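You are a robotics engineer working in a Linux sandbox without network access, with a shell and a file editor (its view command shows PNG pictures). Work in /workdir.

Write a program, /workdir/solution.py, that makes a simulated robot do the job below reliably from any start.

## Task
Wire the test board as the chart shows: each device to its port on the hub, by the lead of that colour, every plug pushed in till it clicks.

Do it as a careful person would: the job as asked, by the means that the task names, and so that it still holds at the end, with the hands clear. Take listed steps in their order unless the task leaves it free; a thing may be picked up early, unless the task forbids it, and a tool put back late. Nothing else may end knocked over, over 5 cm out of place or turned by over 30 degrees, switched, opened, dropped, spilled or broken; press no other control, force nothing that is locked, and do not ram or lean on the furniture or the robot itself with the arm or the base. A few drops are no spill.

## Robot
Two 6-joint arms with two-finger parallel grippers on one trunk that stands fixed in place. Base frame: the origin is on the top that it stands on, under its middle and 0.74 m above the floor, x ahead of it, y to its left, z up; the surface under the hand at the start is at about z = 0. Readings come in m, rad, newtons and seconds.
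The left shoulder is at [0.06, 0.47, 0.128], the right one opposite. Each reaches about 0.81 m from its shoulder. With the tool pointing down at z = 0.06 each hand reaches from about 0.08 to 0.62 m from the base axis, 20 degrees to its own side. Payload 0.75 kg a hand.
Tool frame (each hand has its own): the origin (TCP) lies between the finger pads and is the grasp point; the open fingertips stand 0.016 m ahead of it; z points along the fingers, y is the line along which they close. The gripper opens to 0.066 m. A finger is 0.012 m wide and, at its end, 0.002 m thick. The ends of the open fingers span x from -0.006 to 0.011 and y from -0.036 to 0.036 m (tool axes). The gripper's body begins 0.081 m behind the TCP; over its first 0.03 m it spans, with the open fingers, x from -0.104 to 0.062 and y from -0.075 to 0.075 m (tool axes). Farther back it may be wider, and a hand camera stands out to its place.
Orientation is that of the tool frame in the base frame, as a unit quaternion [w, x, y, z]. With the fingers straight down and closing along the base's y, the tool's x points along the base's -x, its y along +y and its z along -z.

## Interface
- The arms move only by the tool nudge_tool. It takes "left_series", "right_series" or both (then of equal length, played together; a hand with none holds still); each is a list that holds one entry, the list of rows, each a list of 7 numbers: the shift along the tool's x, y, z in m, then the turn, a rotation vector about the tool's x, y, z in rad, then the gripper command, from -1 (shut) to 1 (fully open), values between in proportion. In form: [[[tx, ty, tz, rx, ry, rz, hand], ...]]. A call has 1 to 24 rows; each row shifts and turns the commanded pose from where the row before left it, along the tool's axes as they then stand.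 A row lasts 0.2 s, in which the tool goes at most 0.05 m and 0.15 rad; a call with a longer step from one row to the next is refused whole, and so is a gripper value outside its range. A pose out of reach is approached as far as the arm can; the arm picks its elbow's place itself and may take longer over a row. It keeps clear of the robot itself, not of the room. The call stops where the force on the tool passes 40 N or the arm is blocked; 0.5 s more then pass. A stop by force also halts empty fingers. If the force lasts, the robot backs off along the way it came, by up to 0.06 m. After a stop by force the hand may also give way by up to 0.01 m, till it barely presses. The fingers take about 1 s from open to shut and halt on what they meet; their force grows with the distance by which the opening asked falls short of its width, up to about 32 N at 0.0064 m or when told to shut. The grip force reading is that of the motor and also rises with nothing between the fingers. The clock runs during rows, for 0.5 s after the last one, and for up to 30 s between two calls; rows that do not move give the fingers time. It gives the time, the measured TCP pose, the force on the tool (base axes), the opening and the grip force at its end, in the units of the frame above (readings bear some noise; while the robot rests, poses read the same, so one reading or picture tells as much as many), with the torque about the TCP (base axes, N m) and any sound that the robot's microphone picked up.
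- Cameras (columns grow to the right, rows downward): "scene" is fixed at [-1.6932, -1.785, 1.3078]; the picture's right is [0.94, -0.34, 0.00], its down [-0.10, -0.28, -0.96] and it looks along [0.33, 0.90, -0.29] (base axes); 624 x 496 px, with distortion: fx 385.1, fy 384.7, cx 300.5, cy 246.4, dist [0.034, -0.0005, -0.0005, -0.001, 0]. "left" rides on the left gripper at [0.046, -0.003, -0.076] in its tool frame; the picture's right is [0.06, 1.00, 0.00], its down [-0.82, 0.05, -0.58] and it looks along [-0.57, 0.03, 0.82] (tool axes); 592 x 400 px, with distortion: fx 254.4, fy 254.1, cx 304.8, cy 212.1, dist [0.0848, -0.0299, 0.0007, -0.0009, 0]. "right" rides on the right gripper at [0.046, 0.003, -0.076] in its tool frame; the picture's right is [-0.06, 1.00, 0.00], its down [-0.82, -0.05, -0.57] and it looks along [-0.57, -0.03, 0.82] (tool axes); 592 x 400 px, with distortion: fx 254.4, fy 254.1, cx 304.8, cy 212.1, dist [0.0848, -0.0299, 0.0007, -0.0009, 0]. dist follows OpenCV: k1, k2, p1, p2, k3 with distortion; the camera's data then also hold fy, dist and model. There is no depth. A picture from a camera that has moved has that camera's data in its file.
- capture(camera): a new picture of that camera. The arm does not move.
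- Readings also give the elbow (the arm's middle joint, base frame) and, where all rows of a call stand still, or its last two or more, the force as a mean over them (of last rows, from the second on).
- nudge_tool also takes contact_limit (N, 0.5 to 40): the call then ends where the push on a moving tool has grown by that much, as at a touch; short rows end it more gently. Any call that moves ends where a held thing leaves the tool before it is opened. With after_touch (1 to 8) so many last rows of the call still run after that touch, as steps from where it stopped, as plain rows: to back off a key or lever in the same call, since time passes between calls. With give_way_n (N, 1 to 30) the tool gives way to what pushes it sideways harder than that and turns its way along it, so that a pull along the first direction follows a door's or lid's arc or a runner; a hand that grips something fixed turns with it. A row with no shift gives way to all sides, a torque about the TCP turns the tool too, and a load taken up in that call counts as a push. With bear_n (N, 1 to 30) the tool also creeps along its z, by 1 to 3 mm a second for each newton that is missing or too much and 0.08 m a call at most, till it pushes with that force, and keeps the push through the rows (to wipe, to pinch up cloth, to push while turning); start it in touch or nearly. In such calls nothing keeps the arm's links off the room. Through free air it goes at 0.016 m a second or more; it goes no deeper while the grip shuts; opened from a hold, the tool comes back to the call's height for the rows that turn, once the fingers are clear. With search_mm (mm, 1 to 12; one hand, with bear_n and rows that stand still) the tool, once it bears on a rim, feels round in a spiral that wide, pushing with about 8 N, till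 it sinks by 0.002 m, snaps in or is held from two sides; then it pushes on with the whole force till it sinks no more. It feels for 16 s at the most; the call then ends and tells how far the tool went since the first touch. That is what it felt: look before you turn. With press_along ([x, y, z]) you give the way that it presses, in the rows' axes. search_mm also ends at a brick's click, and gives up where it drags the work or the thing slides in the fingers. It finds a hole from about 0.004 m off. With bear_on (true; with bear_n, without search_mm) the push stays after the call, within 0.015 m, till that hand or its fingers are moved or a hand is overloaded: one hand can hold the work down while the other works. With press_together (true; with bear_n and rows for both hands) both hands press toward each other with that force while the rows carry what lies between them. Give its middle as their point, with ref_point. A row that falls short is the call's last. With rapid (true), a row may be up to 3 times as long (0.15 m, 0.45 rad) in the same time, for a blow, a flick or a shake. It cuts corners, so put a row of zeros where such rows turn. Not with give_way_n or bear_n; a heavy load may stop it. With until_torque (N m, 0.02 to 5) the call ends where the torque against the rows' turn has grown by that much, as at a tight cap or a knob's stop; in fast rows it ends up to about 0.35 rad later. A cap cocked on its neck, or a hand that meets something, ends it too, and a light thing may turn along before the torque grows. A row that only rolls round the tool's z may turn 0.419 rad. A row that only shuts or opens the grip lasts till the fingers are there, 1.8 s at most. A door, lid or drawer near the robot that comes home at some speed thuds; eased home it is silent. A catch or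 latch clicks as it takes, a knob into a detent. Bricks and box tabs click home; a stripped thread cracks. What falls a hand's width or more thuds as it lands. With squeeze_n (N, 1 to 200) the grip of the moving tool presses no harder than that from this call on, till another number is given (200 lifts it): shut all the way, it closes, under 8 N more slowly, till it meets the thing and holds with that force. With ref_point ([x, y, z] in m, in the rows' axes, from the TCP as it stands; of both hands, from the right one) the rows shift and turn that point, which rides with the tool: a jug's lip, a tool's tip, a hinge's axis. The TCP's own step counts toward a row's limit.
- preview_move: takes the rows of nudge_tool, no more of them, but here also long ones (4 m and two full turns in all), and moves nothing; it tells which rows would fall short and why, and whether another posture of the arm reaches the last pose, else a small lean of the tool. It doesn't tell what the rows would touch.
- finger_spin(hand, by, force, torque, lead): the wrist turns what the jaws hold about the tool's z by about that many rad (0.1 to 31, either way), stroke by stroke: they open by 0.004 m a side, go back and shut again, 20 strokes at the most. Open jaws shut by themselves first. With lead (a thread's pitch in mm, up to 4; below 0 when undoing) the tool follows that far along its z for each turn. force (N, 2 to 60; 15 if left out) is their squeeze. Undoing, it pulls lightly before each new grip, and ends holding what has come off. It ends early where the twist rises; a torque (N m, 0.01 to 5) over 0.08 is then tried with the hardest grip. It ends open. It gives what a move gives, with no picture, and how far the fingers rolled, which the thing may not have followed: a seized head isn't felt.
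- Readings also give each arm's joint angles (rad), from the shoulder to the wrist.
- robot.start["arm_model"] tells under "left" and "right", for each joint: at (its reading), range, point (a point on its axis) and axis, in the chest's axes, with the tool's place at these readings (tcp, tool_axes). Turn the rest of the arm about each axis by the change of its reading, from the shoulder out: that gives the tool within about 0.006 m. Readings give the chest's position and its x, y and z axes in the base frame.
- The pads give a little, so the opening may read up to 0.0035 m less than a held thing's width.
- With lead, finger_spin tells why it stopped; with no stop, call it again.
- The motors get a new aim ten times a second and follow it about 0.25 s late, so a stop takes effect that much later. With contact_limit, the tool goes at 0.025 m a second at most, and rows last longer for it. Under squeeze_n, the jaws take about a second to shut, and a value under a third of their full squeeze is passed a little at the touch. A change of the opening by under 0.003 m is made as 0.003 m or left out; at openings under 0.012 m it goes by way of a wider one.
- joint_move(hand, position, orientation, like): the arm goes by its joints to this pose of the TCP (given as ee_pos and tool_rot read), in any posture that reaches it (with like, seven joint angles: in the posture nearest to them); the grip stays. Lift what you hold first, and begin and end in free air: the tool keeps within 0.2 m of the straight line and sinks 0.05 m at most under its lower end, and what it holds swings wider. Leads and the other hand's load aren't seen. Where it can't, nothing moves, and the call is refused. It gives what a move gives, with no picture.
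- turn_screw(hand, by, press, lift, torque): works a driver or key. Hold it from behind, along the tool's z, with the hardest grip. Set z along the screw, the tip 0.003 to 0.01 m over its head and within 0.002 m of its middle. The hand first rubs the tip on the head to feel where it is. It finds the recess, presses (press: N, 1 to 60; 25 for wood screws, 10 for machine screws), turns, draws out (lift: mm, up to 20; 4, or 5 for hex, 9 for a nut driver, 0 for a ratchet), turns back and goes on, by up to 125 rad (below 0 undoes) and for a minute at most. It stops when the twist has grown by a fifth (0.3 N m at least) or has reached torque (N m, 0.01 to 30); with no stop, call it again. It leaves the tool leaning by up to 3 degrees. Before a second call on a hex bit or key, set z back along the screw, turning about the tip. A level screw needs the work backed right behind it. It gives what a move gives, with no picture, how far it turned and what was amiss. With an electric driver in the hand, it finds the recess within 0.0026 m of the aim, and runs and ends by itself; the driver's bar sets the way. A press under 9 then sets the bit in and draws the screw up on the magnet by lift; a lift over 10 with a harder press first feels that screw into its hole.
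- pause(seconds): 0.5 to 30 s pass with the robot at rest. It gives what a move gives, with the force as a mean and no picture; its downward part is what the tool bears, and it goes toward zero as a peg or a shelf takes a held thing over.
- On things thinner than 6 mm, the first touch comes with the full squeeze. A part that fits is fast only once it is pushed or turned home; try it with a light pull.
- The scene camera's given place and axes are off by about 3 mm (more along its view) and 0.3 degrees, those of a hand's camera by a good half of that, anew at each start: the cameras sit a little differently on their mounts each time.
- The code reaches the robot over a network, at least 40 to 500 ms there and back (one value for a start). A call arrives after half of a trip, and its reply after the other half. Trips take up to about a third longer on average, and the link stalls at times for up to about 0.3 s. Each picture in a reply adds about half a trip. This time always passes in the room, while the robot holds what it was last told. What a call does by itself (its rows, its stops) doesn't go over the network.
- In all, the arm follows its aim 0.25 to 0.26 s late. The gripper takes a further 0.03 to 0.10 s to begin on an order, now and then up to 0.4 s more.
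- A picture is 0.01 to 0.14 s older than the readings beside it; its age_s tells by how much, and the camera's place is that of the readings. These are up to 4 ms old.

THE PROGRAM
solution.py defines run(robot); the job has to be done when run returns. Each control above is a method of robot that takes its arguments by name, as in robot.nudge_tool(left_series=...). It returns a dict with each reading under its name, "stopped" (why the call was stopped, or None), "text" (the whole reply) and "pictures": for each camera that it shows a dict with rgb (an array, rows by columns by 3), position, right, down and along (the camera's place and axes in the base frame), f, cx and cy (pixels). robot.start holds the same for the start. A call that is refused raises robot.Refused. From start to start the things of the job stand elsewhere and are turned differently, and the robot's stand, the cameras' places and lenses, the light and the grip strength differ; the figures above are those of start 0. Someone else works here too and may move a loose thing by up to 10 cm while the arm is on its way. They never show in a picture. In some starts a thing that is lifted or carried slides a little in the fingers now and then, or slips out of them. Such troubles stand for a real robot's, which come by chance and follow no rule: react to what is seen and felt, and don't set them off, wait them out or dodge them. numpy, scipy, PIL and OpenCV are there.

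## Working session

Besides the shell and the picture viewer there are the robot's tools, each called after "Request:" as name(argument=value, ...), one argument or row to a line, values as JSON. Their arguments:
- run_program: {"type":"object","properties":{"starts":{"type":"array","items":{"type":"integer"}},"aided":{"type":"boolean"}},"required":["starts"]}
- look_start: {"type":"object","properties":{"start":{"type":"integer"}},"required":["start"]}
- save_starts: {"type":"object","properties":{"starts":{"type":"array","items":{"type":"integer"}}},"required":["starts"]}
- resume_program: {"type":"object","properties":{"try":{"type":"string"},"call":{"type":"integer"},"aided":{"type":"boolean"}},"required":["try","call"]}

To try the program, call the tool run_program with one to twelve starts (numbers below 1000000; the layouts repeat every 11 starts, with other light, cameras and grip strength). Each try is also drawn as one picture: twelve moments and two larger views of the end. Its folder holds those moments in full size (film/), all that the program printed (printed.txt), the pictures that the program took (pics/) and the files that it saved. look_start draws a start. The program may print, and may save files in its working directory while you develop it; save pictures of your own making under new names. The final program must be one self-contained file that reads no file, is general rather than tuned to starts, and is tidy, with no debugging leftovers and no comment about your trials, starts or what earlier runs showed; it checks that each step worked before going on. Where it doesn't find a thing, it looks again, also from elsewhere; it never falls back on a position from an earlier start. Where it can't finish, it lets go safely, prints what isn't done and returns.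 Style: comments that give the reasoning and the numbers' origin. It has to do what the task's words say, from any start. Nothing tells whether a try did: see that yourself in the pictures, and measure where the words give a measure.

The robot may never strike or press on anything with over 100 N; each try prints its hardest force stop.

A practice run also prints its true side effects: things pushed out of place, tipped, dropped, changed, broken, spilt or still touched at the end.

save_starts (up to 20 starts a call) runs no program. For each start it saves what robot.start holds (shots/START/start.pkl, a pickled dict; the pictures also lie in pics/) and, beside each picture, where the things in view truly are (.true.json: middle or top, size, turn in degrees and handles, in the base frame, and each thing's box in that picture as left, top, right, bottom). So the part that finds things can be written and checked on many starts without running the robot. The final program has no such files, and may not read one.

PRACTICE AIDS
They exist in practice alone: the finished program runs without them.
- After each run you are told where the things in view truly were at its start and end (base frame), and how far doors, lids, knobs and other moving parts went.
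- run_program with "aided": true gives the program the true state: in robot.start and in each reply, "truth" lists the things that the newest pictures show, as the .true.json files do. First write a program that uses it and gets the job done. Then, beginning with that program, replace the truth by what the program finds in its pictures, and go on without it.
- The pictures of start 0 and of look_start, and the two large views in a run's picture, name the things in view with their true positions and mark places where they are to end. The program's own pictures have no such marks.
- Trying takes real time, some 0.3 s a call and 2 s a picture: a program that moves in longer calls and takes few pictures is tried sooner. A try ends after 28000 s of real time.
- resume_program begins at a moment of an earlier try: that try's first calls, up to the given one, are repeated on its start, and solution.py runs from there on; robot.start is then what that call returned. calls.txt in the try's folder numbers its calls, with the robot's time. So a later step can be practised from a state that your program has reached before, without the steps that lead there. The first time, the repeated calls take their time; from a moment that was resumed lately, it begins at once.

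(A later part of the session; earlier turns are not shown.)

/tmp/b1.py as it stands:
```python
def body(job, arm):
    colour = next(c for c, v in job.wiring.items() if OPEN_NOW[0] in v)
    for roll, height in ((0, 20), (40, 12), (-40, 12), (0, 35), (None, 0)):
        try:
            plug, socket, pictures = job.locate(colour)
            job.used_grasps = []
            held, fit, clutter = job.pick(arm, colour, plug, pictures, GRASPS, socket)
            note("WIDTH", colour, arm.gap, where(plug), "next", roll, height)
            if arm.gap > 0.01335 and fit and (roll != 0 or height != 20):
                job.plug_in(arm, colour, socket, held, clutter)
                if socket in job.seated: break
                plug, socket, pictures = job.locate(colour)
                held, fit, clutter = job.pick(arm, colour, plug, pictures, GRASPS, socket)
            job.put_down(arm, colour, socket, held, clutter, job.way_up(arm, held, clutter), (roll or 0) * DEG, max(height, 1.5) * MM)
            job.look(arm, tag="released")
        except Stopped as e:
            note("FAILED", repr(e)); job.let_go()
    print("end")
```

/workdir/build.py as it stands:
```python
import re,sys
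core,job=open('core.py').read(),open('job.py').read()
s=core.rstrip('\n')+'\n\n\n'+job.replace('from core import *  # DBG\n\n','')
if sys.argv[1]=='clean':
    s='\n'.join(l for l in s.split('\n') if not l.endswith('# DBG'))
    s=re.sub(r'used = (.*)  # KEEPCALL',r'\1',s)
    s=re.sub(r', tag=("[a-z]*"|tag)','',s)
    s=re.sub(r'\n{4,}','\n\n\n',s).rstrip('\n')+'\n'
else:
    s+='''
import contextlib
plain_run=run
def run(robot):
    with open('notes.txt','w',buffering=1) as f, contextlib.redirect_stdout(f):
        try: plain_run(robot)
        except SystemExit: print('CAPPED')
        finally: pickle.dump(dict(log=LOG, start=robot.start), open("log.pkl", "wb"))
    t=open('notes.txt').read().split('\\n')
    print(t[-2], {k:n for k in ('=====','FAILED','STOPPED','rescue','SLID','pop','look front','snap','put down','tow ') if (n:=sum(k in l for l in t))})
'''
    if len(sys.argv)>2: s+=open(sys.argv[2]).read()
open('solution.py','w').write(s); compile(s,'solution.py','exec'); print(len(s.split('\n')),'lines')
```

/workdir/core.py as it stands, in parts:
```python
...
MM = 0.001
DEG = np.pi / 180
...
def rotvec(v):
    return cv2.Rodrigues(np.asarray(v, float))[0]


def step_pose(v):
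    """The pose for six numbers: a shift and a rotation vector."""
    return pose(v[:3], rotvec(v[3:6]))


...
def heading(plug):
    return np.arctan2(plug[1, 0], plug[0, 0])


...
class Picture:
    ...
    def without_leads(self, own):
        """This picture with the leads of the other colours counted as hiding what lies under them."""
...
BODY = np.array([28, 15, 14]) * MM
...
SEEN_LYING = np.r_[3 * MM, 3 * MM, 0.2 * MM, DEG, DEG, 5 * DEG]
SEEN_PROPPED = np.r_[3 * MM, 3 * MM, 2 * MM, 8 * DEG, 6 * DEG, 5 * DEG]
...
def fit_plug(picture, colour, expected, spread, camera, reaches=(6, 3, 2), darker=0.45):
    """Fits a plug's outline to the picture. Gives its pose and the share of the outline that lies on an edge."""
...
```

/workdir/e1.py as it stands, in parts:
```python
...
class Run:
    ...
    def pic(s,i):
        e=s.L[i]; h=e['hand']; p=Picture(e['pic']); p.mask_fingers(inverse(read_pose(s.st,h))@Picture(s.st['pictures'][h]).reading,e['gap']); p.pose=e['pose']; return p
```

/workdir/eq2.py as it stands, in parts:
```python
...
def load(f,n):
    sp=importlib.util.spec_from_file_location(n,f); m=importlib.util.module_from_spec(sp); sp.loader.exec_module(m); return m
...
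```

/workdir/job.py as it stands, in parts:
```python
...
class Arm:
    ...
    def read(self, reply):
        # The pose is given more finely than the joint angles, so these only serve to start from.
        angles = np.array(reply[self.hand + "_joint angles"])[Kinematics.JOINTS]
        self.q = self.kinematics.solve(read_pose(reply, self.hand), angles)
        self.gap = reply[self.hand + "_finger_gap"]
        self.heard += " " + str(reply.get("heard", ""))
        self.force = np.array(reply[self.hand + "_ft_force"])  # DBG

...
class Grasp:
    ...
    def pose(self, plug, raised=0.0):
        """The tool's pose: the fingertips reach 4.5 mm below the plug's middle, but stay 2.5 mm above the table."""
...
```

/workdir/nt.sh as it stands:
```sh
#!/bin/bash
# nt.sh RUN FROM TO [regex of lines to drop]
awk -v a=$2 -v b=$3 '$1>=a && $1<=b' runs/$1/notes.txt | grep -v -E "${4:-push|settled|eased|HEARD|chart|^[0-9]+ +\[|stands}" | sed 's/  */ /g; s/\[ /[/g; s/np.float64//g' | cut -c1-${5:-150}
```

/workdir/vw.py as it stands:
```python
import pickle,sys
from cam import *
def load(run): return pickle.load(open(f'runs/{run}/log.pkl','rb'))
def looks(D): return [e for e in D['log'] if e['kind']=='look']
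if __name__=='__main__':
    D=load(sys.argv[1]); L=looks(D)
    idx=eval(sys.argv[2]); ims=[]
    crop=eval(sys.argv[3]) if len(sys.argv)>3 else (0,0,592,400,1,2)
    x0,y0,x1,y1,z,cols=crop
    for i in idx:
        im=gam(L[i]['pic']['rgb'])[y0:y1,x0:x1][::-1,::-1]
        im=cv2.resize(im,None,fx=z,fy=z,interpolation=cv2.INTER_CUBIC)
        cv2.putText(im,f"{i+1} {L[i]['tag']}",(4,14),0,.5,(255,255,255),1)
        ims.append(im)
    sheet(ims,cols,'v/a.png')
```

View /workdir/v/a.png

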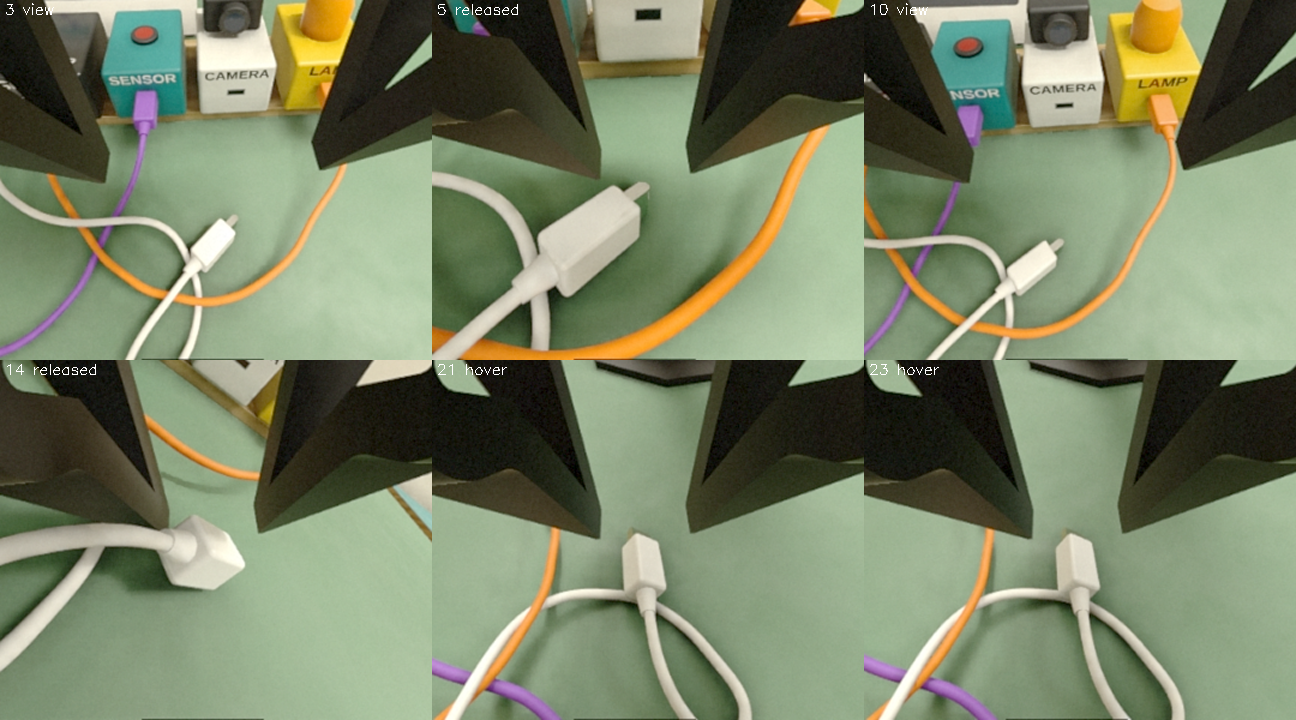

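```bash
cd /workdir && python mkres.py 027_start56 4,lamp /tmp/b1.py && python build.py debug /tmp/x_res.py
```

```text
{'red': ('battery', 'POWER'), 'orange': ('lamp', 'LAMP'), 'yellow': ('drive', '2'), 'blue': ('arm', '1'), 'purple': ('sensor', '4'), 'white': ('camera', 'USB')}
1759 lines
```

Request:
resume_program(
  try="027_start56",
  call=792,
  aided=true,
)

```text
start 56: the program ran to its end; ended at 1638 s after 70 calls; force stops 0; side effects: purple lead a is still touched; picture: runs/033_start56/film.png
truly, at the start (base frame, m): red lead middle [0.053, 0.274, 0.003]; purple lead middle [0.123, -0.039, 0.003]; purple plug middle [0.218, -0.079, 0.007], turned -95.0 degrees; white lead middle [0.052, -0.21, 0.003]; white plug middle [0.15, -0.184, 0.007], turned -93.0 degrees; white plug middle [0.147, -0.246, 0.007], turned -93.0 degrees; wiring chart middle [0.515, -0.134, 0.133], turned -91.0 degrees
truly, at the end (base frame, m): red lead middle [0.2, 0.226, 0.027]; red plug middle [0.281, 0.33, 0.04], turned -89.0 degrees; red plug middle [0.281, 0.12, 0.04], turned -92.0 degrees; yellow lead middle [0.198, 0.152, 0.028]; yellow plug middle [0.283, 0.252, 0.04], turned -90.0 degrees; blue lead middle [0.209, 0.099, 0.023]; blue plug middle [0.283, 0.182, 0.04], turned -90.0 degrees; blue plug middle [0.283, 0.085, 0.04], turned -90.0 degrees; purple lead middle [0.175, -0.126, 0.023]; purple plug middle [0.206, -0.013, 0.008], turned -54.0 degrees; white lead middle [0.195, -0.17, 0.017]; white plug middle [0.281, -0.085, 0.039], turned -90.0 degrees; orange lead middle [0.203, -0.196, 0.012]; wiring chart middle [0.515, -0.134, 0.133], turned -91.0 degrees
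end {'put down': 5}
```

```bash
cd /workdir && grep -E "WIDTH|FAILED|snap|put down|SLID| off " runs/033_start56/notes.txt | sed 's/  */ /g' | cut -c1-130; python mkres.py 027_start57 USB /tmp/b1.py && python build.py debug /tmp/x_res.py
```

```text
3 WIDTH purple 0.0129 [-90.5 -15.7 7.1 3. 0.9 44. ] next 0 20
3 put down [-90. -15.5 7. 0.1 -0.2 0. ] 0.0 lowest 6.6
6 WIDTH purple 0.0129 [-87.1 -10.7 7.1 2.9 0.8 42.2] next 40 12
6 put down [-130. -29.5 7. 40. -0.1 0. ] 0.35 lowest 9.5
10 WIDTH purple 0.0129 [-152.6 -24.5 6.8 -0. -0.4 68.8] next -40 12
10 put down [-110. -23.6 7. -39.6 -9.2 26.4] 0.19 lowest 9.7
13 WIDTH purple 0.0129 [-104. -23.8 6.5 -0.1 0.2 39.4] next 0 35
13 put down [-110. -22.9 7. 0.3 0.5 -0. ] 0.04 lowest 6.7
16 WIDTH purple 0.0129 [-96.6 -13.7 6.3 -2.5 -0.7 44.7] next None 0
16 put down [-90. -12.9 7. -0.1 0.4 0. ] 0.04 lowest 6.6
{'red': ('battery', 'POWER'), 'orange': ('lamp', 'LAMP'), 'yellow': ('drive', '2'), 'blue': ('arm', '1'), 'purple': ('sensor', '4'), 'white': ('camera', 'USB')}
1759 lines
```

Request:
resume_program(
  try="027_start57",
  call=611,
  aided=true,
)

```text
start 57: the program ran to its end; ended at 1427 s after 95 calls; force stops 0; side effects: none; picture: runs/034_start57/film.png
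truly, at the start (base frame, m): red plug middle [0.258, 0.374, 0.007], turned -77.0 degrees; red plug middle [0.277, 0.314, 0.007], turned -81.0 degrees; yellow lead middle [0.166, 0.284, 0.004]; yellow plug middle [0.267, 0.255, 0.007], turned -119.0 degrees; yellow plug middle [0.231, 0.208, 0.007], turned -122.0 degrees; blue lead middle [0.242, 0.178, 0.003]; blue plug middle [0.344, 0.213, 0.007], turned -116.0 degrees; blue plug middle [0.317, 0.157, 0.007], turned -116.0 degrees; purple lead middle [0.205, -0.047, 0.003]; purple plug middle [0.3, -0.007, 0.007], turned -85.0 degrees; purple plug middle [0.305, -0.069, 0.007], turned -85.0 degrees; white lead middle [0.174, -0.128, 0.003]; white plug middle [0.273, -0.105, 0.007], turned -94.0 degrees; white plug middle [0.268, -0.167, 0.007], turned -94.0 degrees; orange lead middle [0.185, -0.228, 0.003]; orange plug middle [0.285, -0.248, 0.007], turned -119.0 degrees
truly, at the end (base frame, m): red lead middle [0.301, 0.275, 0.027]; red plug middle [0.381, 0.38, 0.04], turned -90.0 degrees; yellow lead middle [0.299, 0.202, 0.024]; yellow plug middle [0.383, 0.302, 0.04], turned -90.0 degrees; yellow plug middle [0.383, 0.101, 0.04], turned -90.0 degrees; blue lead middle [0.302, 0.15, 0.022]; blue plug middle [0.383, 0.232, 0.04], turned -90.0 degrees; blue plug middle [0.383, 0.135, 0.04], turned -90.0 degrees; purple lead middle [0.299, -0.038, 0.023]; purple plug middle [0.383, 0.033, 0.04], turned -89.0 degrees; purple plug middle [0.383, -0.132, 0.04], turned -90.0 degrees; white lead middle [0.307, -0.143, 0.033]; white plug middle [0.381, -0.035, 0.041], turned -90.0 degrees; white plug middle [0.381, -0.202, 0.04], turned -90.0 degrees; orange lead middle [0.317, -0.148, 0.035]; orange plug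 middle [0.379, -0.07, 0.04], turned -88.0 degrees
end {'STOPPED': 7, 'look front': 3, 'snap': 1, 'put down': 3}
```

```bash
cd /workdir && grep -E "WIDTH|FAILED|snap|put down|SLID| off " runs/034_start57/notes.txt | sed 's/  */ /g' | cut -c1-130
```

```text
3 WIDTH white 0.0139 [-100.7 -82.4 7. -3.4 -0.8 34.3] next 0 20
3 put down [-110. -81.7 7. 0.1 0. -0. ] 0.05 lowest 6.5
6 WIDTH white 0.0139 [-113.8 -74.5 7. -2.2 -1. 43.7] next 40 12
10 put down [-110. -85. 7. -0.1 0.4 0. ] 0.37 lowest 6.6
12 put down [-110. -80.6 7. 40.1 0.2 -0.1] 0.06 lowest 9.5
15 WIDTH white 0.0139 [-117.8 -78.4 6.6 -4.4 -1.5 44.7] next -40 12
16 HEARD snap
```

```bash
cd /workdir && ./nt.sh 034_start57 6 17 "settled|chart|stands|eased|seen|wider|STOPPED|back" 110; python vw.py 034_start57 "[6,7,15,12]" "(240,130,370,260,2.5,4)"
```

```text
6 again [0.7 1. 0. 0.3 0.8 4.1] 0.77
6 plan right [12. -1. 0. 28. 0.] clutter 0.0 bend 1.19
6 grip 0.0139 [0.2 -0.5 12.8 0.6 -168. 1. ]
6 WIDTH white 0.0139 [-113.8 -74.5 7. -2.2 -1. 43.7] next 40 12
7 look front ['USB'] [-0.1 0.1 -0.1 0. 0. 0. ]
7 held [-0. 0.8 -0.7 -2.9 0.2 0.4] 0.97 [0.7 0.7 -2.6 0.6 5.4 1. ] 1.0 
7 push 7 [-7.1 1. -0. 0.1 -0. 0. ] [-7.8 -9.6 -0.9] 16
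7 push 12 [-4.8 1.1 -0.1 0.2 -0. 0.3] [-3.1 9.5 2.3] 16
7 push 16 [-4.6 1.1 -0.2 0.3 -0.2 0.4] [-9.2 8. 0.8] 16
7 pushed [-4.6 1.2 -0.2 0.3 -0. 0.4] [-20. -1.7 -4.8]
7 push 20 [-5.4 0.7 0.1 0.2 -0. 0.3] [-5.7 -7.7 -0.5] 16
7 push 26 [-5.2 0.5 -0.1 0.5 -0. 0.3] [-2.9 -4.3 0.7] 16
7 push 26 [-4.5 0.8 -0.2 0.5 -0.2 0.3] [-2.8 -3.6 2.4] 16
7 push 28 [-4.8 0.7 -0.1 0.6 -0.1 0.4] [-3.3 -3.7 1.5] 16
9 look front ['USB'] [0. 0.1 0. 0. 0. -0. ]
9 held [0.1 0. 0. -0.6 0.5 -0.1] 0.97 [0.7 0.1 -1.7 0.8 5.6 -0.1] 1.0 
9 push 7 [-8.2 -0.1 0. 0.1 0.1 0.1] [-6.3 -9.3 -1. ] 16
9 push 12 [-7. -0.9 -0.3 -0.1 0.3 0.3] [-15. -10.5 -0.4] 16
9 push 16 [-7.1 -0.7 -0.4 -0.2 0.4 -0.1] [-20.4 -12.1 -1.1] 16
9 pushed [-4.4 0.8 -0.3 0.3 0.2 -0.1] [-20.7 -5.6 -1.5]
9 push 20 [-4.8 0.7 -0.2 0.3 0.3 -0.1] [0.5 2.2 1.2] 16
9 pushed [-4.4 0.9 -0.4 0.4 0.3 0.1] [-27.7 -9. -3.2]
9 push 26 [-4.7 0.7 -0.1 0.4 0.4 0.1] [0.6 1.2 1.9] 16
9 push 26 [-4.4 0.8 -0.6 0.5 0.3 0.2] [-1.8 -2. 2.4] 16
9 push 28 [-4.7 0.8 -0.5 0.6 0.3 0.5] [-4.1 -4. 0.2] 16
10 put down [-110. -85. 7. -0.1 0.4 0. ] 0.37 lowest 6.6
12 again [0.7 0.6 0. -1. -0.4 1.9] 0.69
12 plan right [12. -1. 0. 28. 0.] clutter 0.0 bend 1.19
12 grip 0.0138 [1.1 0.3 13. -0.1 -167.8 -1.6]
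12 put down [-110. -80.6 7. 40.1 0.2 -0.1] 0.06 lowest 9.5
15 again [0.1 0.7 0.7 -5.7 -1.3 -0.2] 1.0
15 plan right [12. -1. 0. 28. 0.] clutter 0.0 bend 1.19
15 grip 0.0139 [0.7 -0.2 12.5 -1.6 -164.1 -13.6]
15 WIDTH white 0.0139 [-117.8 -78.4 6.6 -4.4 -1.5 44.7] next -40 12
16 look front ['USB'] [-0. 0.1 0. 0. -0. -0. ]
16 held [0.2 0.9 0. -1.8 0.7 0. ] 1.0 [0.5 0.8 -0.8 0.3 3.5 0.2] 1.0 
16 push 7 [-7.8 0.1 -0.3 0.1 0.2 -0.1] [-6. -8.6 -1.5] 17
16 push 12 [-5.9 0.2 -0.4 0.1 0.2 -0. ] [-11.5 -7. -2.7] 17
16 push 17 [-4.9 0.6 -0.4 0.1 0.2 -0. ] [-16.4 -5.8 -3.6] 17
16 pushed [-3.5 0.7 -0.6 0.3 0.2 0.1] [-17.6 1.4 -3.3]
16 push 21 [-3.3 0.5 -0.4 0.5 0.2 -0.2] [-2.7 -4.1 0.6] 17
16 HEARD snap
16 pushed [1.3 0.7 -0.7 0.9 0.1 -0.3] [-26.1 -5.7 -4. ]
```

View /workdir/v/a.png

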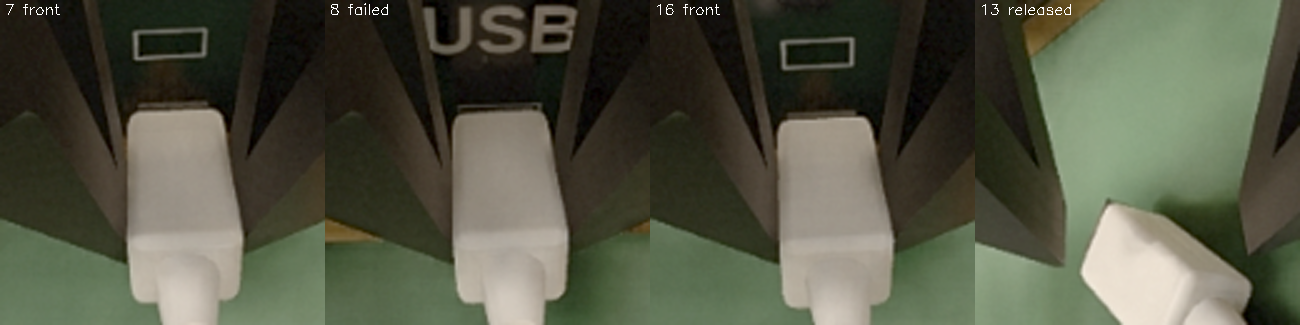

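```bash
cd /workdir && cp old/job_026.py job.py && cat e1.py | head -40 && sed -n 468,694p core.py
```

```text
import sys,pickle,warnings; warnings.simplefilter('ignore')
from core import *
from cam import sheet,gam
WIR={"red": ("battery", "POWER"), "yellow": ("drive", "2"), "blue": ("arm", "1"),"purple": ("sensor", "4"), "white": ("camera", "USB"), "orange": ("lamp", "LAMP")}
COL={s:c for c,v in WIR.items() for s in v}
class Run:
    def __init__(s,name):
        s.D=pickle.load(open(f'runs/{name}/log.pkl','rb')); s.st=s.D['start']
        s.L=[e for e in s.D['log'] if e['kind']=='look']
    def pic(s,i):
        e=s.L[i]; h=e['hand']; p=Picture(e['pic']); p.mask_fingers(inverse(read_pose(s.st,h))@Picture(s.st['pictures'][h]).reading,e['gap']); p.pose=e['pose']; return p


# ----------------------------------------------------- The plugs -----------------------------------------------------

# A plug is a box with rounded edges. It has a metal nose in front and a tapered boot, where the lead enters, behind.
BODY = np.array([28, 15, 14]) * MM
ROUNDING = 1.8 * MM
BOOT_LENGTH, BOOT_RADIUS = 10 * MM, 4.5 * MM
NOSE = {"round": 8 * MM, "flat": 8 * MM, "block": 12 * MM}
# What has a plug's colour: its body, its boot and the first piece of lead. On a white plug the nose looks white too.
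PLUG_PARTS = [box_corners(-14 * MM, 14 * MM, 14 * MM, 13 * MM), box_corners(-24 * MM, -14 * MM, 6.5 * MM, 6.5 * MM),
              box_corners(-34 * MM, -24 * MM, 3.5 * MM, 3.5 * MM)]
FLAT_NOSE = box_corners(14 * MM, 21 * MM, 11 * MM, 4 * MM)
HALF_TURN = pose(rotation=np.diag([-1.0, -1.0, 1.0]))
# How far a plug may be from the expected pose, along and about its own axes. One picture tells little of depth and
# tilt, so these are held tight wherever the table, the pads or a socket settle them.
LYING = np.r_[2 * MM, 3 * MM, 0.5 * MM, 1 * DEG, 1 * DEG, 8 * DEG]
PROPPED = np.r_[5 * MM, 5 * MM, 3 * MM, 15 * DEG, 10 * DEG, 15 * DEG]
SEEN_LYING = np.r_[3 * MM, 3 * MM, 0.2 * MM, DEG, DEG, 5 * DEG]
SEEN_PROPPED = np.r_[3 * MM, 3 * MM, 2 * MM, 8 * DEG, 6 * DEG, 5 * DEG]
HELD = np.r_[0.5 * MM, MM, 0.4 * MM, DEG, 0.6 * DEG, DEG]
SLID = np.r_[5 * MM, MM, 2 * MM, DEG, 10 * DEG, DEG]
IN_SOCKET = np.r_[3 * MM, MM, 0.5 * MM, DEG, DEG, 3 * DEG]


def seat(socket, out=0.0):
    """The pose of a plug that is home in this socket, or `out` short of it."""
    return pose([-BODY[0] / 2 - out, SOCKETS[socket][0], SOCKET_Z])


def same(plug, other):
    """Whether two sightings are of one plug: two plugs can't lie closer than their width."""
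    return np.linalg.norm(plug[:3, 3] - other[:3, 3]) < 0.013


def body_outline(eye):
    """Points on the plug's outline as seen from `eye`, and the outward direction at each (plug frame)."""
    core = BODY / 2 - ROUNDING
    points, normals, corners = [], [], {}
    # A rounded edge belongs to the outline where the line of sight grazes it.
    for axis, sj, sk in itertools.product(range(3), (-1, 1), (-1, 1)):
        j, k = (axis + 1) % 3, (axis + 2) % 3
        middle, normal = np.zeros(3), np.zeros(3)
        middle[j], middle[k] = sj * core[j], sk * core[k]
        view = eye - middle
        normal[j], normal[k] = view[k], -view[j]
        normal *= np.sign(normal[j] * sj + normal[k] * sk) / np.linalg.norm(normal)
        if min(normal[j] * sj, normal[k] * sk) >= 0:
            edge = middle + np.outer(np.linspace(-1, 1, (14, 12, 7)[axis]), np.eye(3)[axis] * core)
            points += list(edge)
            normals += [normal] * len(edge)
            for end in (edge[0], edge[-1]):
                corners.setdefault(tuple(end), []).append(normal)
    for corner, sides in corners.items():
        for share in (0.33, 0.67):
            points.append(corner)
            normals.append(share * sides[0] + (1 - share) * sides[-1])
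    normals = np.array(normals) / np.linalg.norm(normals, axis=1, keepdims=True)
    points = np.array(points) + ROUNDING * normals
    # Where the boot or the lead is in line with a point, there is the same colour on both sides and no edge to see.
    rays = (points - eye) / np.linalg.norm(points - eye, axis=1, keepdims=True)
    keep = np.ones(len(points), bool)
    for back in np.linspace(2 * MM, 2 * BOOT_LENGTH, 12):
        radius = np.interp(back, [0, BOOT_LENGTH], [BOOT_RADIUS, 3 * MM]) + 0.6 * MM
        keep &= np.linalg.norm(np.cross(rays, [-BODY[0] / 2 - back, 0, 0] - eye), axis=1) > radius
    return points[keep], normals[keep]


def outline_edges(picture, colour, plug, camera, reach, darker):
    """Seeks the plug's edge across its expected outline, `reach` pixels each way.

    An edge is where the plug's colour ends, or falls below the share `darker` of its brightness, as it does in its
    glow on the table or the fingers. Gives point, pixel and normal for each, and how many could have been found.
    """
    points, normals = body_outline(apply(inverse(plug), camera[:3, 3]))
    if colour == "white" and reach > 3:  # a wide search would take the nose's tip for the body's front
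        points, normals = points[normals[:, 0] < 0.1], normals[normals[:, 0] < 0.1]
    uv = picture.project(apply(plug, points), camera)
    out = picture.project(apply(plug, points + MM * normals), camera) - uv
    out /= np.linalg.norm(out, axis=1, keepdims=True)
    # There are four samples to a pixel, so 12 samples are the 3 px that are looked at on either side of an edge.
    offsets = np.arange(-reach - 3, reach + 3.01, 0.25)
    lines, sideways = uv[:, None] + offsets[None, :, None] * out[:, None], out[:, None, ::-1] * [1, -1]
    inside = picture.sample(picture.mask(colour), lines)
    clear = picture.sample(picture.clear, lines)
    rgb = np.mean([picture.sample(picture.rgb, lines + s * sideways) for s in (-1, 0, 1)], axis=0)
    window = np.lib.stride_tricks.sliding_window_view
    own, light = window(inside, 6, axis=1).mean(-1), window(rgb.max(-1), 6, axis=1).mean(-1)
    darker = np.where((colour == "white") & (normals[:, :1] > 0.1), 0.88, darker)  # the nose is only a little greyer
    leaves = (own[:, 1:-18] > 0.7) & ((own[:, 18:-1] < 0.5) | (light[:, 18:-1] < darker * light[:, 1:-18]))
    seen = window(clear, 25, axis=1).min(-1) > 0.99
    strength = np.linalg.norm(gaussian_filter1d(rgb, 3, axis=1, order=1), axis=2)
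    peak = (strength[:, 12:-12] >= strength[:, 11:-13]) & (strength[:, 12:-12] > strength[:, 13:-11])
    worth = strength[:, 12:-12] * (peak & seen & leaves) / (1 + (offsets[12:-12] / reach) ** 2)
    found = []
    for i, k in enumerate(np.argmax(worth, axis=1)):
        if worth[i, k] > 0:
            offset = offsets[k + 12] + 0.25 * peak_offset(*strength[i, k + 11:k + 14])
            found.append((points[i], uv[i] + out[i] * offset, out[i]))
    # Hidden points are excused, but no more than 30 % of them: a glimpse of an edge is not yet a plug.
    return found, max(clear[:, np.abs(offsets) <= 3].min(1).sum(), len(found), 0.7 * len(points))


def fit_plug(picture, colour, expected, spread, camera, reaches=(6, 3, 2), darker=0.45):
    """Fits a plug's outline to the picture. Gives its pose and the share of the outline that lies on an edge."""
    v = np.zeros(6)
    information = np.diag(1 / np.asarray(spread) ** 2)
    share = 0.0
    for reach in reaches:
        found, total = outline_edges(picture, colour, expected @ step_pose(v), camera, reach, darker)
        if len(found) < 8:
            return expected @ step_pose(v), 0.0
        points, seen, normals = (np.array(column) for column in zip(*found))

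        def misses(w):
            pixels = picture.project(apply(expected @ step_pose(w), points), camera)
            return ((pixels - seen) * normals).sum(1) / 0.6  # in units of an edge's scatter, 0.6 px

        for tolerance in (2 * reach, reach, 1.5):  # stray edges lose their weight step by step
            r, J = jacobian(misses, v)
            weight = 1 / (1 + (r / tolerance) ** 2)
            v = v - np.linalg.solve(information + J.T @ (J * weight[:, None]), J.T @ (weight * r) + information @ v)
        share = np.sum(np.abs(misses(v)) < 2) / total
    return expected @ step_pose(v), share


def boot_evidence(picture, mask, plug):
    """From 0.5 if the plug's colour shows where this pose has its boot, to -0.5 if it doesn't; 0 if that is hidden."""
    pixels = picture.project(apply(plug, [[(x * MM, 0, MM) for x in range(-26, -17)]]))
    return np.mean((picture.sample(mask, pixels) - 0.5) * picture.sample(picture.clear, pixels))


def rough_pose(plan, known, middle, eye, shapes):
    """The lying pose near `middle` whose shadow on the plan (1 mm a cell, centred there) covers the colour best."""
    rated, half = [], len(plan) // 2 - 14  # this leaves half a plug's length to shift by
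    for parts, yaw in itertools.product(shapes, np.arange(0, 360, 10) * DEG):
        drawn = np.zeros((2 * half + 1, 2 * half + 1), np.float32)
        for part in parts:
            p = apply(pose(middle, rotvec([0, 0, yaw])), part)
            p = eye + (p - eye) * ((middle[2] - eye[2]) / (p[:, 2:] - eye[2]))
            corners = (((p - middle)[:, 1::-1] / MM + half) * 4).astype(np.int32)
            cv2.fillConvexPoly(drawn, cv2.convexHull(corners), 1.0, shift=2)
        both, own = (cv2.matchTemplate(image, drawn, cv2.TM_CCORR) for image in (plan * known, known))
        _, best, _, (j, i) = cv2.minMaxLoc(both / (own + (plan * known).sum() - both + 1))  # overlap over union
        rated.append((best, pose(middle + np.array([i - 14, j - 14, 0]) * MM, rotvec([0, 0, yaw]))))
    return max(rated, key=lambda pair: pair[0])[1]


def find_plugs(whole, colour):
    """The loose plugs of this colour in a picture from above, each with the share of its outline that was found."""
    mask, picture, white = whole.mask(colour), whole.without_leads(colour), colour == "white"
    # A plan of the table in front of the board, at the height of a lying plug's middle, with 1 mm a cell.
    eye, level = picture.pose[:3, 3], BODY[2] / 2
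    xs = np.arange(eye[0] - 0.3, min(eye[0] + 0.4, -5 * MM), MM)
    ys = np.arange(eye[1] - 0.35, eye[1] + 0.35, MM)
    if len(xs) < 20:
        return []
    pixels = picture.project(np.stack(np.broadcast_arrays(xs[:, None], ys[None], level), -1))
    plan, known = picture.sample(mask * whole.clear, pixels), picture.sample(picture.clear, pixels)
    # A 7 mm disc doesn't fit into a lead but does into a plug. Closing then mends a plug that a lead cuts in two.
    disc = lambda size: cv2.getStructuringElement(cv2.MORPH_ELLIPSE, (size, size))
    solid = cv2.morphologyEx((plan > 0.5).astype(np.uint8), cv2.MORPH_OPEN, disc(7))
    solid = cv2.morphologyEx(cv2.morphologyEx(solid, cv2.MORPH_CLOSE, disc(9)), cv2.MORPH_OPEN, disc(9))
    _, _, stats, middles = cv2.connectedComponentsWithStats(solid)
    plugs, shapes = [], [PLUG_PARTS] + [PLUG_PARTS + [FLAT_NOSE]] * white
    dimmest = (0.9 if white else 0.6) * whole.table_colour()[1]
    for area, (j, i) in zip(stats[1:, cv2.CC_STAT_AREA], np.round(middles[1:]).astype(int)):
        if not 150 < area < 2500:  # from a third of a plug's top (420 square mm) to two plugs seen at a slant
            continue
        windows = (np.pad(a, 50)[i:i + 101, j:j + 101] for a in (plan, known))
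        rough = rough_pose(*windows, np.array([xs[i], ys[j], level]), eye, shapes)
        plug, share = fit_plug(picture, colour, rough, LYING, picture.pose)
        if share < 0.8:  # it may rest on a lead; this is believed if it fits clearly better and stays above the table
            propped, better = fit_plug(picture, colour, rough @ pose([0, 0, 2 * MM]), PROPPED, picture.pose)
            if better > share + 0.15 and apply(propped, PLUG_PARTS[0])[:, 2].min() > -1.5 * MM:
                plug, share = propped, better
        # The boot tells back from front. A reflection in the table is dimmer than a plug's top.
        lead = boot_evidence(picture, mask, plug) - boot_evidence(picture, mask, plug @ HALF_TURN)
        top = picture.project(apply(plug, columns(range(-12, 13, 4), (-6, 0, 6), [7])))
        bright = np.median(picture.sample(picture.rgb, top).max(-1)) > dimmest
        outlined = share > (0.65 if area < 800 else 0.55)  # two plugs that touch have no edge between them
        if outlined and abs(lead) > 0.15 and picture.sample(whole.clear, top).mean() > 0.8 and bright:
            plugs.append((plug if lead > 0 else plug @ HALF_TURN, share))
    return plugs


def absent(picture, colour, plug):
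    """Whether the picture shows this plug's place, and no plug of that colour there."""
    top = picture.project(apply(plug, columns(np.arange(-12, 3, 2), np.arange(-4, 5, 2), [7])))
    return picture.sample(picture.clear, top).min() > 0.99 and picture.sample(picture.mask(colour), top).mean() < 0.3


def stands_out(picture, colour, socket):
    """How far a plug stands out of its socket: None if the picture can't tell, infinite if no plug is there."""
    # It may be home, at the detent 4 mm before that, or with its nose barely in.
    fits = [fit_plug(picture, colour, seat(socket, out * MM), IN_SOCKET, picture.pose, darker=0.6) for out in (0, 4, 8)]
    plug, share = max(fits, key=lambda fit: fit[1])
    note("   stands", socket, [(round((seat(socket)[0, 3] - p[0, 3]) / MM, 1), round(s, 2)) for p, s in fits])  # DBG
    if share > 0.6:
        return seat(socket)[0, 3] - plug[0, 3]
    return np.inf if absent(picture, colour, seat(socket)) else None


class Clutter:
    """Tells where leads run near a plug. A point in space can hold one only if every picture shows a lead there."""

    def __init__(self, colour, plug, pictures):
        self.views = []
        for picture in pictures:
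            masks = {c: cv2.morphologyEx(picture.mask(c), cv2.MORPH_OPEN, np.ones((3, 3), np.uint8)) for c in COLOURS}
            # The plug itself, the first piece of its own lead and its metal nose are not in the way.
            for own in SHADES.get(colour, [colour]):
                picture.cover(masks[own], apply(plug, box_corners(-16 * MM, 16 * MM, 20 * MM, 17 * MM)))
                picture.cover(masks[own], apply(plug, box_corners(-70 * MM, 0, 13 * MM, 15 * MM)))
            picture.cover(masks["white"], apply(plug, box_corners(13 * MM, 28 * MM, 15 * MM, 10 * MM)))
            self.views.append((picture, np.max(list(masks.values()), axis=0)))

    def share(self, points):
        """The share of these columns of points that a lead passes through."""
        taken, seen = np.ones(points.shape[:2], np.float32), np.zeros(points.shape[:2], bool)
        for picture, leads in self.views:
            eye, pixels = picture.pose[:3, 3], picture.project(points)
            # Against the coloured board a lead can't be told, so only lines of sight that end on the table count.
            behind = eye[0] + (points[..., 0] - eye[0]) * eye[2] / np.maximum(eye[2] - points[..., 2], MM)
            known = (picture.sample(picture.clear, pixels) > 0.99) & (behind < 2 * MM)
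            taken, seen = np.where(known, np.minimum(taken, picture.sample(leads, pixels)), taken), seen | known
        return float((taken * seen > 0.5).any(axis=1).mean())
```

```bash
cd /workdir && cat > p1.py <<'E'
"""Collect hover looks: logged pose estimate, flat fit, propped fit, truth tilt."""
import glob,re,io,contextlib
from e1 import *
rows=[]
for d in sorted(glob.glob('runs/02[467]_*')):
    name=d[5:]; R=Run(name); lines=open(d+'/notes.txt').read().split('\n')
    cur=None; todo={}
    for l in lines:
        m=re.match(r'(\d+) ===== (\w+) (\w+) \[(.*)\]',l)
        if m and m[2]!='again': cur=(m[2],m[3],np.array(m[4].split(),float))
        m=re.match(r'(\d+) +again \[',l)
        if m and cur: todo[int(m[1])-1]=cur
    allt=[t for e in R.L for t in (e['truth'] or []) if t['name'].endswith('plug') and t['centre'][2]>0.038 and abs(t['yaw']+90)<3]
    for i,(colour,socket,v) in todo.items():
        e=R.L[i]; p=R.pic(i).without_leads(colour)
        plug=step_pose(np.r_[v[:3]*MM,v[3:]*DEG])
        flat0=pose([*plug[:2,3],BODY[2]/2],rotvec([0,0,heading(plug)]))
        isflat=plug[2,3]<9*MM and plug[2,2]>np.cos(4*DEG)
        f,fs=fit_plug(p,colour,flat0,SEEN_LYING,p.pose)
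        g,gs=fit_plug(p,colour,flat0 if isflat else plug,SEEN_PROPPED,p.pose)
        T=[t for k in (i,i-1) for t in (R.L[k]['truth'] or []) if t['name']==colour+' plug' and t['centre'][2]<0.03]
        T=sorted(T,key=lambda t:abs((t['yaw']+90-heading(f)/DEG+180)%360-180))
        ok=T and abs((T[0]['yaw']+90-heading(f)/DEG+180)%360-180)<6
        rows.append(dict(run=name,i=i,colour=colour,socket=socket,isflat=isflat,f=f,fs=fs,g=g,gs=gs,truth=T[0] if ok else None,n=len(T)))
pickle.dump(rows,open('hover_rows.pkl','wb')); print(len(rows))
E
time python p1.py; python - <<'E'
import pickle,numpy as np,collections
rows=pickle.load(open('/workdir/hover_rows.pkl','rb'))
print(collections.Counter((r['truth'] or {}).get('tilt','-') if r['truth'] else None for r in rows))
print(rows[0]['truth'])
E
```

```text
529
Counter({90: 435, None: 57, 88: 6, 86: 6, 89: 5, 82: 3, 85: 3, 81: 2, 87: 2, 91: 2, 83: 2, 92: 1, 73: 1, 56: 1, 66: 1, 78: 1, 84: 1})
{'name': 'blue plug', 'centre': [0.348, 0.014, 0.007], 'size': [0.015, 0.014, 0.05], 'yaw': -92.0, 'tilt': 90, 'foot_top_z': [0.0, 0.014]}
real	1m57.635s
user	1m43.948s
sys	0m16.283s
```

```bash
cd /workdir && python - <<'E'
import pickle,numpy as np
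from core import *
rows=pickle.load(open('/workdir/hover_rows.pkl','rb'))
up=lambda T: np.degrees(np.arcsin(T[2,0])); roll=lambda T: np.degrees(np.arcsin(T[2,1]))
flat=[r for r in rows if r['truth'] and r['truth']['tilt']==90]
e=np.array([[up(r['g']),roll(r['g']),r['gs']-r['fs'],r['fs'],r['g'][2,3]/MM] for r in flat])
print('flat: up, roll, gain, fs, z'); print(np.percentile(e,[1,5,25,50,75,95,99],axis=0).round(2))
print('gain>0.1:',[(r['run'][4:],r['colour'],round(up(r['g'])),round(roll(r['g'])),round(r['fs'],2),round(r['gs'],2)) for r in flat if r['gs']-r['fs']>0.1])
for r in sorted([r for r in rows if r['truth'] and abs(r['truth']['tilt']-90)>=2],key=lambda r:r['truth']['tilt']):
    print(r['run'],r['i']+1,r['colour'],'tilt',r['truth']['tilt'],r['truth']['foot_top_z'],'isflat',int(r['isflat']),'flat %.2f prop %.2f up %.1f roll %.1f z %.1f'%(r['fs'],r['gs'],up(r['g']),roll(r['g']),r['g'][2,3]/MM))
E
```

```text
flat: up, roll, gain, fs, z
[[-9.  -3.9 -0.   0.7  4.1]
 [-7.4 -1.  -0.   0.8  4.6]
 [-5.1 -0.2  0.   1.   5.8]
 [-3.6  0.2  0.   1.   6.5]
 [-2.2  0.7  0.   1.   7.2]
 [ 0.4  2.   0.   1.   8. ]
 [ 2.8  6.4  0.2  1.   9.1]]
gain>0.1: [('start44', 'orange', -9, 3, np.float64(0.8), np.float64(0.9)), ('start56', 'purple', -2, 10, np.float64(0.69), np.float64(0.91)), ('start56', 'purple', 0, 11, np.float64(0.71), np.float64(0.97)), ('start56', 'purple', -10, 4, np.float64(0.74), np.float64(0.9)), ('start56', 'purple', -3, 11, np.float64(0.66), np.float64(0.87)), ('start56', 'purple', -12, 5, np.float64(0.65), np.float64(0.87)), ('start56', 'purple', 2, 12, np.float64(0.68), np.float64(0.93))]
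027_start57 108 white tilt 56 [-0.005, 0.033] isflat 1 flat 0.69 prop 0.59 up -2.4 roll -0.0 z 11.3
027_start57 110 white tilt 66 [-0.004, 0.028] isflat 1 flat 0.79 prop 0.69 up -7.2 roll 0.2 z 10.1
027_start57 101 white tilt 73 [-0.003, 0.024] isflat 1 flat 0.76 prop 0.89 up -7.8 roll -3.4 z 8.3
027_start57 121 white tilt 78 [-0.002, 0.024] isflat 1 flat 0.88 prop 0.96 up -8.7 roll 3.1 z 8.1
026_start44 60 orange tilt 81 [-0.001, 0.02] isflat 1 flat 0.94 prop 1.00 up -10.6 roll -0.3 z 9.2
027_start56 109 purple tilt 81 [-0.002, 0.02] isflat 1 flat 0.86 prop 0.95 up -9.8 roll -0.4 z 8.5
027_start56 26 red tilt 82 [-0.001, 0.019] isflat 1 flat 1.00 prop 1.00 up -7.7 roll 0.9 z 7.3
027_start56 111 purple tilt 82 [-0.002, 0.019] isflat 1 flat 0.96 prop 1.00 up -8.7 roll -0.3 z 8.3
027_start57 124 white tilt 82 [-0.001, 0.022] isflat 1 flat 0.81 prop 0.87 up -7.4 roll 3.4 z 8.9
027_start62 43 white tilt 83 [-0.001, 0.018] isflat 1 flat 0.94 prop 0.91 up 6.7 roll 1.3 z 7.9
027_start62 44 white tilt 83 [-0.001, 0.018] isflat 1 flat 0.97 prop 0.97 up 1.3 roll -0.4 z 7.7
027_start57 142 white tilt 84 [-0.001, 0.021] isflat 1 flat 0.71 prop 0.75 up -4.8 roll 2.8 z 9.5
027_start57 148 white tilt 85 [-0.001, 0.02] isflat 1 flat 0.81 prop 1.00 up -4.4 roll -13.2 z 8.3
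027_start59 56 red tilt 85 [-0.001, 0.017] isflat 1 flat 1.00 prop 1.00 up -3.5 roll -3.3 z 5.7
027_start59 62 blue tilt 85 [-0.001, 0.017] isflat 1 flat 1.00 prop 0.99 up -3.2 roll 4.4 z 6.7
024_start24 40 red tilt 86 [-0.001, 0.017] isflat 1 flat 1.00 prop 1.00 up -6.7 roll 0.3 z 7.3
026_start46 30 blue tilt 86 [-0.001, 0.017] isflat 1 flat 1.00 prop 1.00 up -6.0 roll -0.5 z 6.6
026_start46 44 red tilt 86 [-0.001, 0.017] isflat 1 flat 1.00 prop 1.00 up -5.8 roll 1.9 z 7.4
027_start57 41 red tilt 86 [-0.001, 0.016] isflat 1 flat 1.00 prop 1.00 up -5.8 roll 0.8 z 7.4
027_start57 130 white tilt 86 [-0.001, 0.02] isflat 1 flat 0.65 prop 0.91 up 1.8 roll -15.2 z 9.9
027_start57 136 white tilt 86 [-0.001, 0.02] isflat 1 flat 0.72 prop 0.71 up 5.5 roll -8.6 z 14.5
026_start47 51 purple tilt 87 [-0.001, 0.016] isflat 1 flat 1.00 prop 1.00 up -4.6 roll 1.2 z 5.7
026_start53 50 white tilt 87 [0.0, 0.016] isflat 1 flat 0.96 prop 0.96 up -2.9 roll 0.6 z 6.9
024_start24 24 yellow tilt 88 [0.0, 0.015] isflat 1 flat 1.00 prop 1.00 up -4.9 roll 0.1 z 6.4
024_start24 30 yellow tilt 88 [0.0, 0.015] isflat 1 flat 1.00 prop 1.00 up -3.3 roll -0.3 z 6.6
024_start24 54 white tilt 88 [0.0, 0.015] isflat 1 flat 1.00 prop 1.00 up -3.4 roll -0.1 z 6.4
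026_start46 33 yellow tilt 88 [0.0, 0.015] isflat 1 flat 1.00 prop 1.00 up -4.8 roll -0.2 z 7.1
026_start46 58 white tilt 88 [0.0, 0.015] isflat 1 flat 1.00 prop 1.00 up -5.1 roll -0.3 z 7.1
027_start57 31 yellow tilt 88 [0.0, 0.015] isflat 1 flat 1.00 prop 1.00 up -5.6 roll 0.1 z 6.9
027_start55 30 yellow tilt 92 [0.0, 0.015] isflat 1 flat 1.00 prop 1.00 up -1.1 roll 0.1 z 6.1
```

```bash
cd /workdir && python - <<'E'
import pickle,re,numpy as np,collections
rows=pickle.load(open('/workdir/hover_rows.pkl','rb'))
out=collections.defaultdict(list)
for r in rows:
    L=open(f"runs/{r['run']}/notes.txt").read().split('\n')
    k=next(j for j,l in enumerate(L) if re.match(rf"{r['i']+1} +again \[",l))
    seg=[]
    for l in L[k:]:
        if '=====' in l: break
        seg.append(l)
    if sum(' again [' in l for l in seg)>1: continue
    pushed=sum(' eased' in l for l in seg); snap=any('snap' in l for l in seg); fronts=sum('look front' in l for l in seg)
    tilt=90-r['truth']['tilt'] if r['truth'] else None
    if pushed: out[tilt].append(f"{pushed}{'' if snap else 'X'}" + (f"({r['run'][2]}{r['run'][9:]}:{r['i']+1} {r['socket']})" if (tilt or 0)>2 or not snap or pushed>2 else ''))
for t in sorted(out,key=lambda t:-99 if t is None else t): print(t,dict(collections.Counter(out[t])))
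E
```

```text
None {'1': 19, '2': 4, '2X(756:152 lamp)': 1, '10X(756:169 4)': 1, '5X(756:205 lamp)': 1, '2X(762:80 camera)': 1, '2X(762:87 camera)': 1, '8X(762:96 camera)': 1, '2X(762:103 camera)': 1, '4X(762:127 camera)': 1, '2X(762:144 camera)': 1, '6X(762:171 camera)': 1, '5X(762:179 camera)': 1, '7X(762:185 camera)': 1}
-2 {'1': 1}
-1 {'1': 1}
0 {'1': 348, '5(415:52 2)': 1, '2': 18, '3(424:17 arm)': 1, '4(436:20 1)': 1, '5(644:44 4)': 1, '2X(646:17 arm)': 1, '10X(756:56 LAMP)': 1, '10X(756:117 4)': 1, '2X(756:123 4)': 1, '6X(756:129 4)': 1, '10X(756:163 4)': 1, '7X(756:175 4)': 1, '7X(756:181 4)': 1, '10X(756:187 4)': 1}
1 {'1': 4, '10X(757:74 lamp)': 1}
2 {'2X(424:24 drive)': 1, '1': 5}
3 {'1(647:51 sensor)': 1, '1(653:50 USB)': 1}
4 {'1(424:40 POWER)': 1, '3(646:30 arm)': 1, '1(646:44 POWER)': 1, '1(757:41 POWER)': 1, '10X(757:130 USB)': 1, '6X(757:136 USB)': 1}
5 {'7X(757:148 USB)': 1, '1(759:56 battery)': 1, '2(759:62 1)': 1}
6 {'10X(757:142 USB)': 1}
7 {'1(762:44 USB)': 1}
8 {'3(756:26 POWER)': 1, '2(756:111 sensor)': 1, '6X(757:124 USB)': 1}
9 {'3(644:60 LAMP)': 1}
17 {'2X(757:101 USB)': 1}
```

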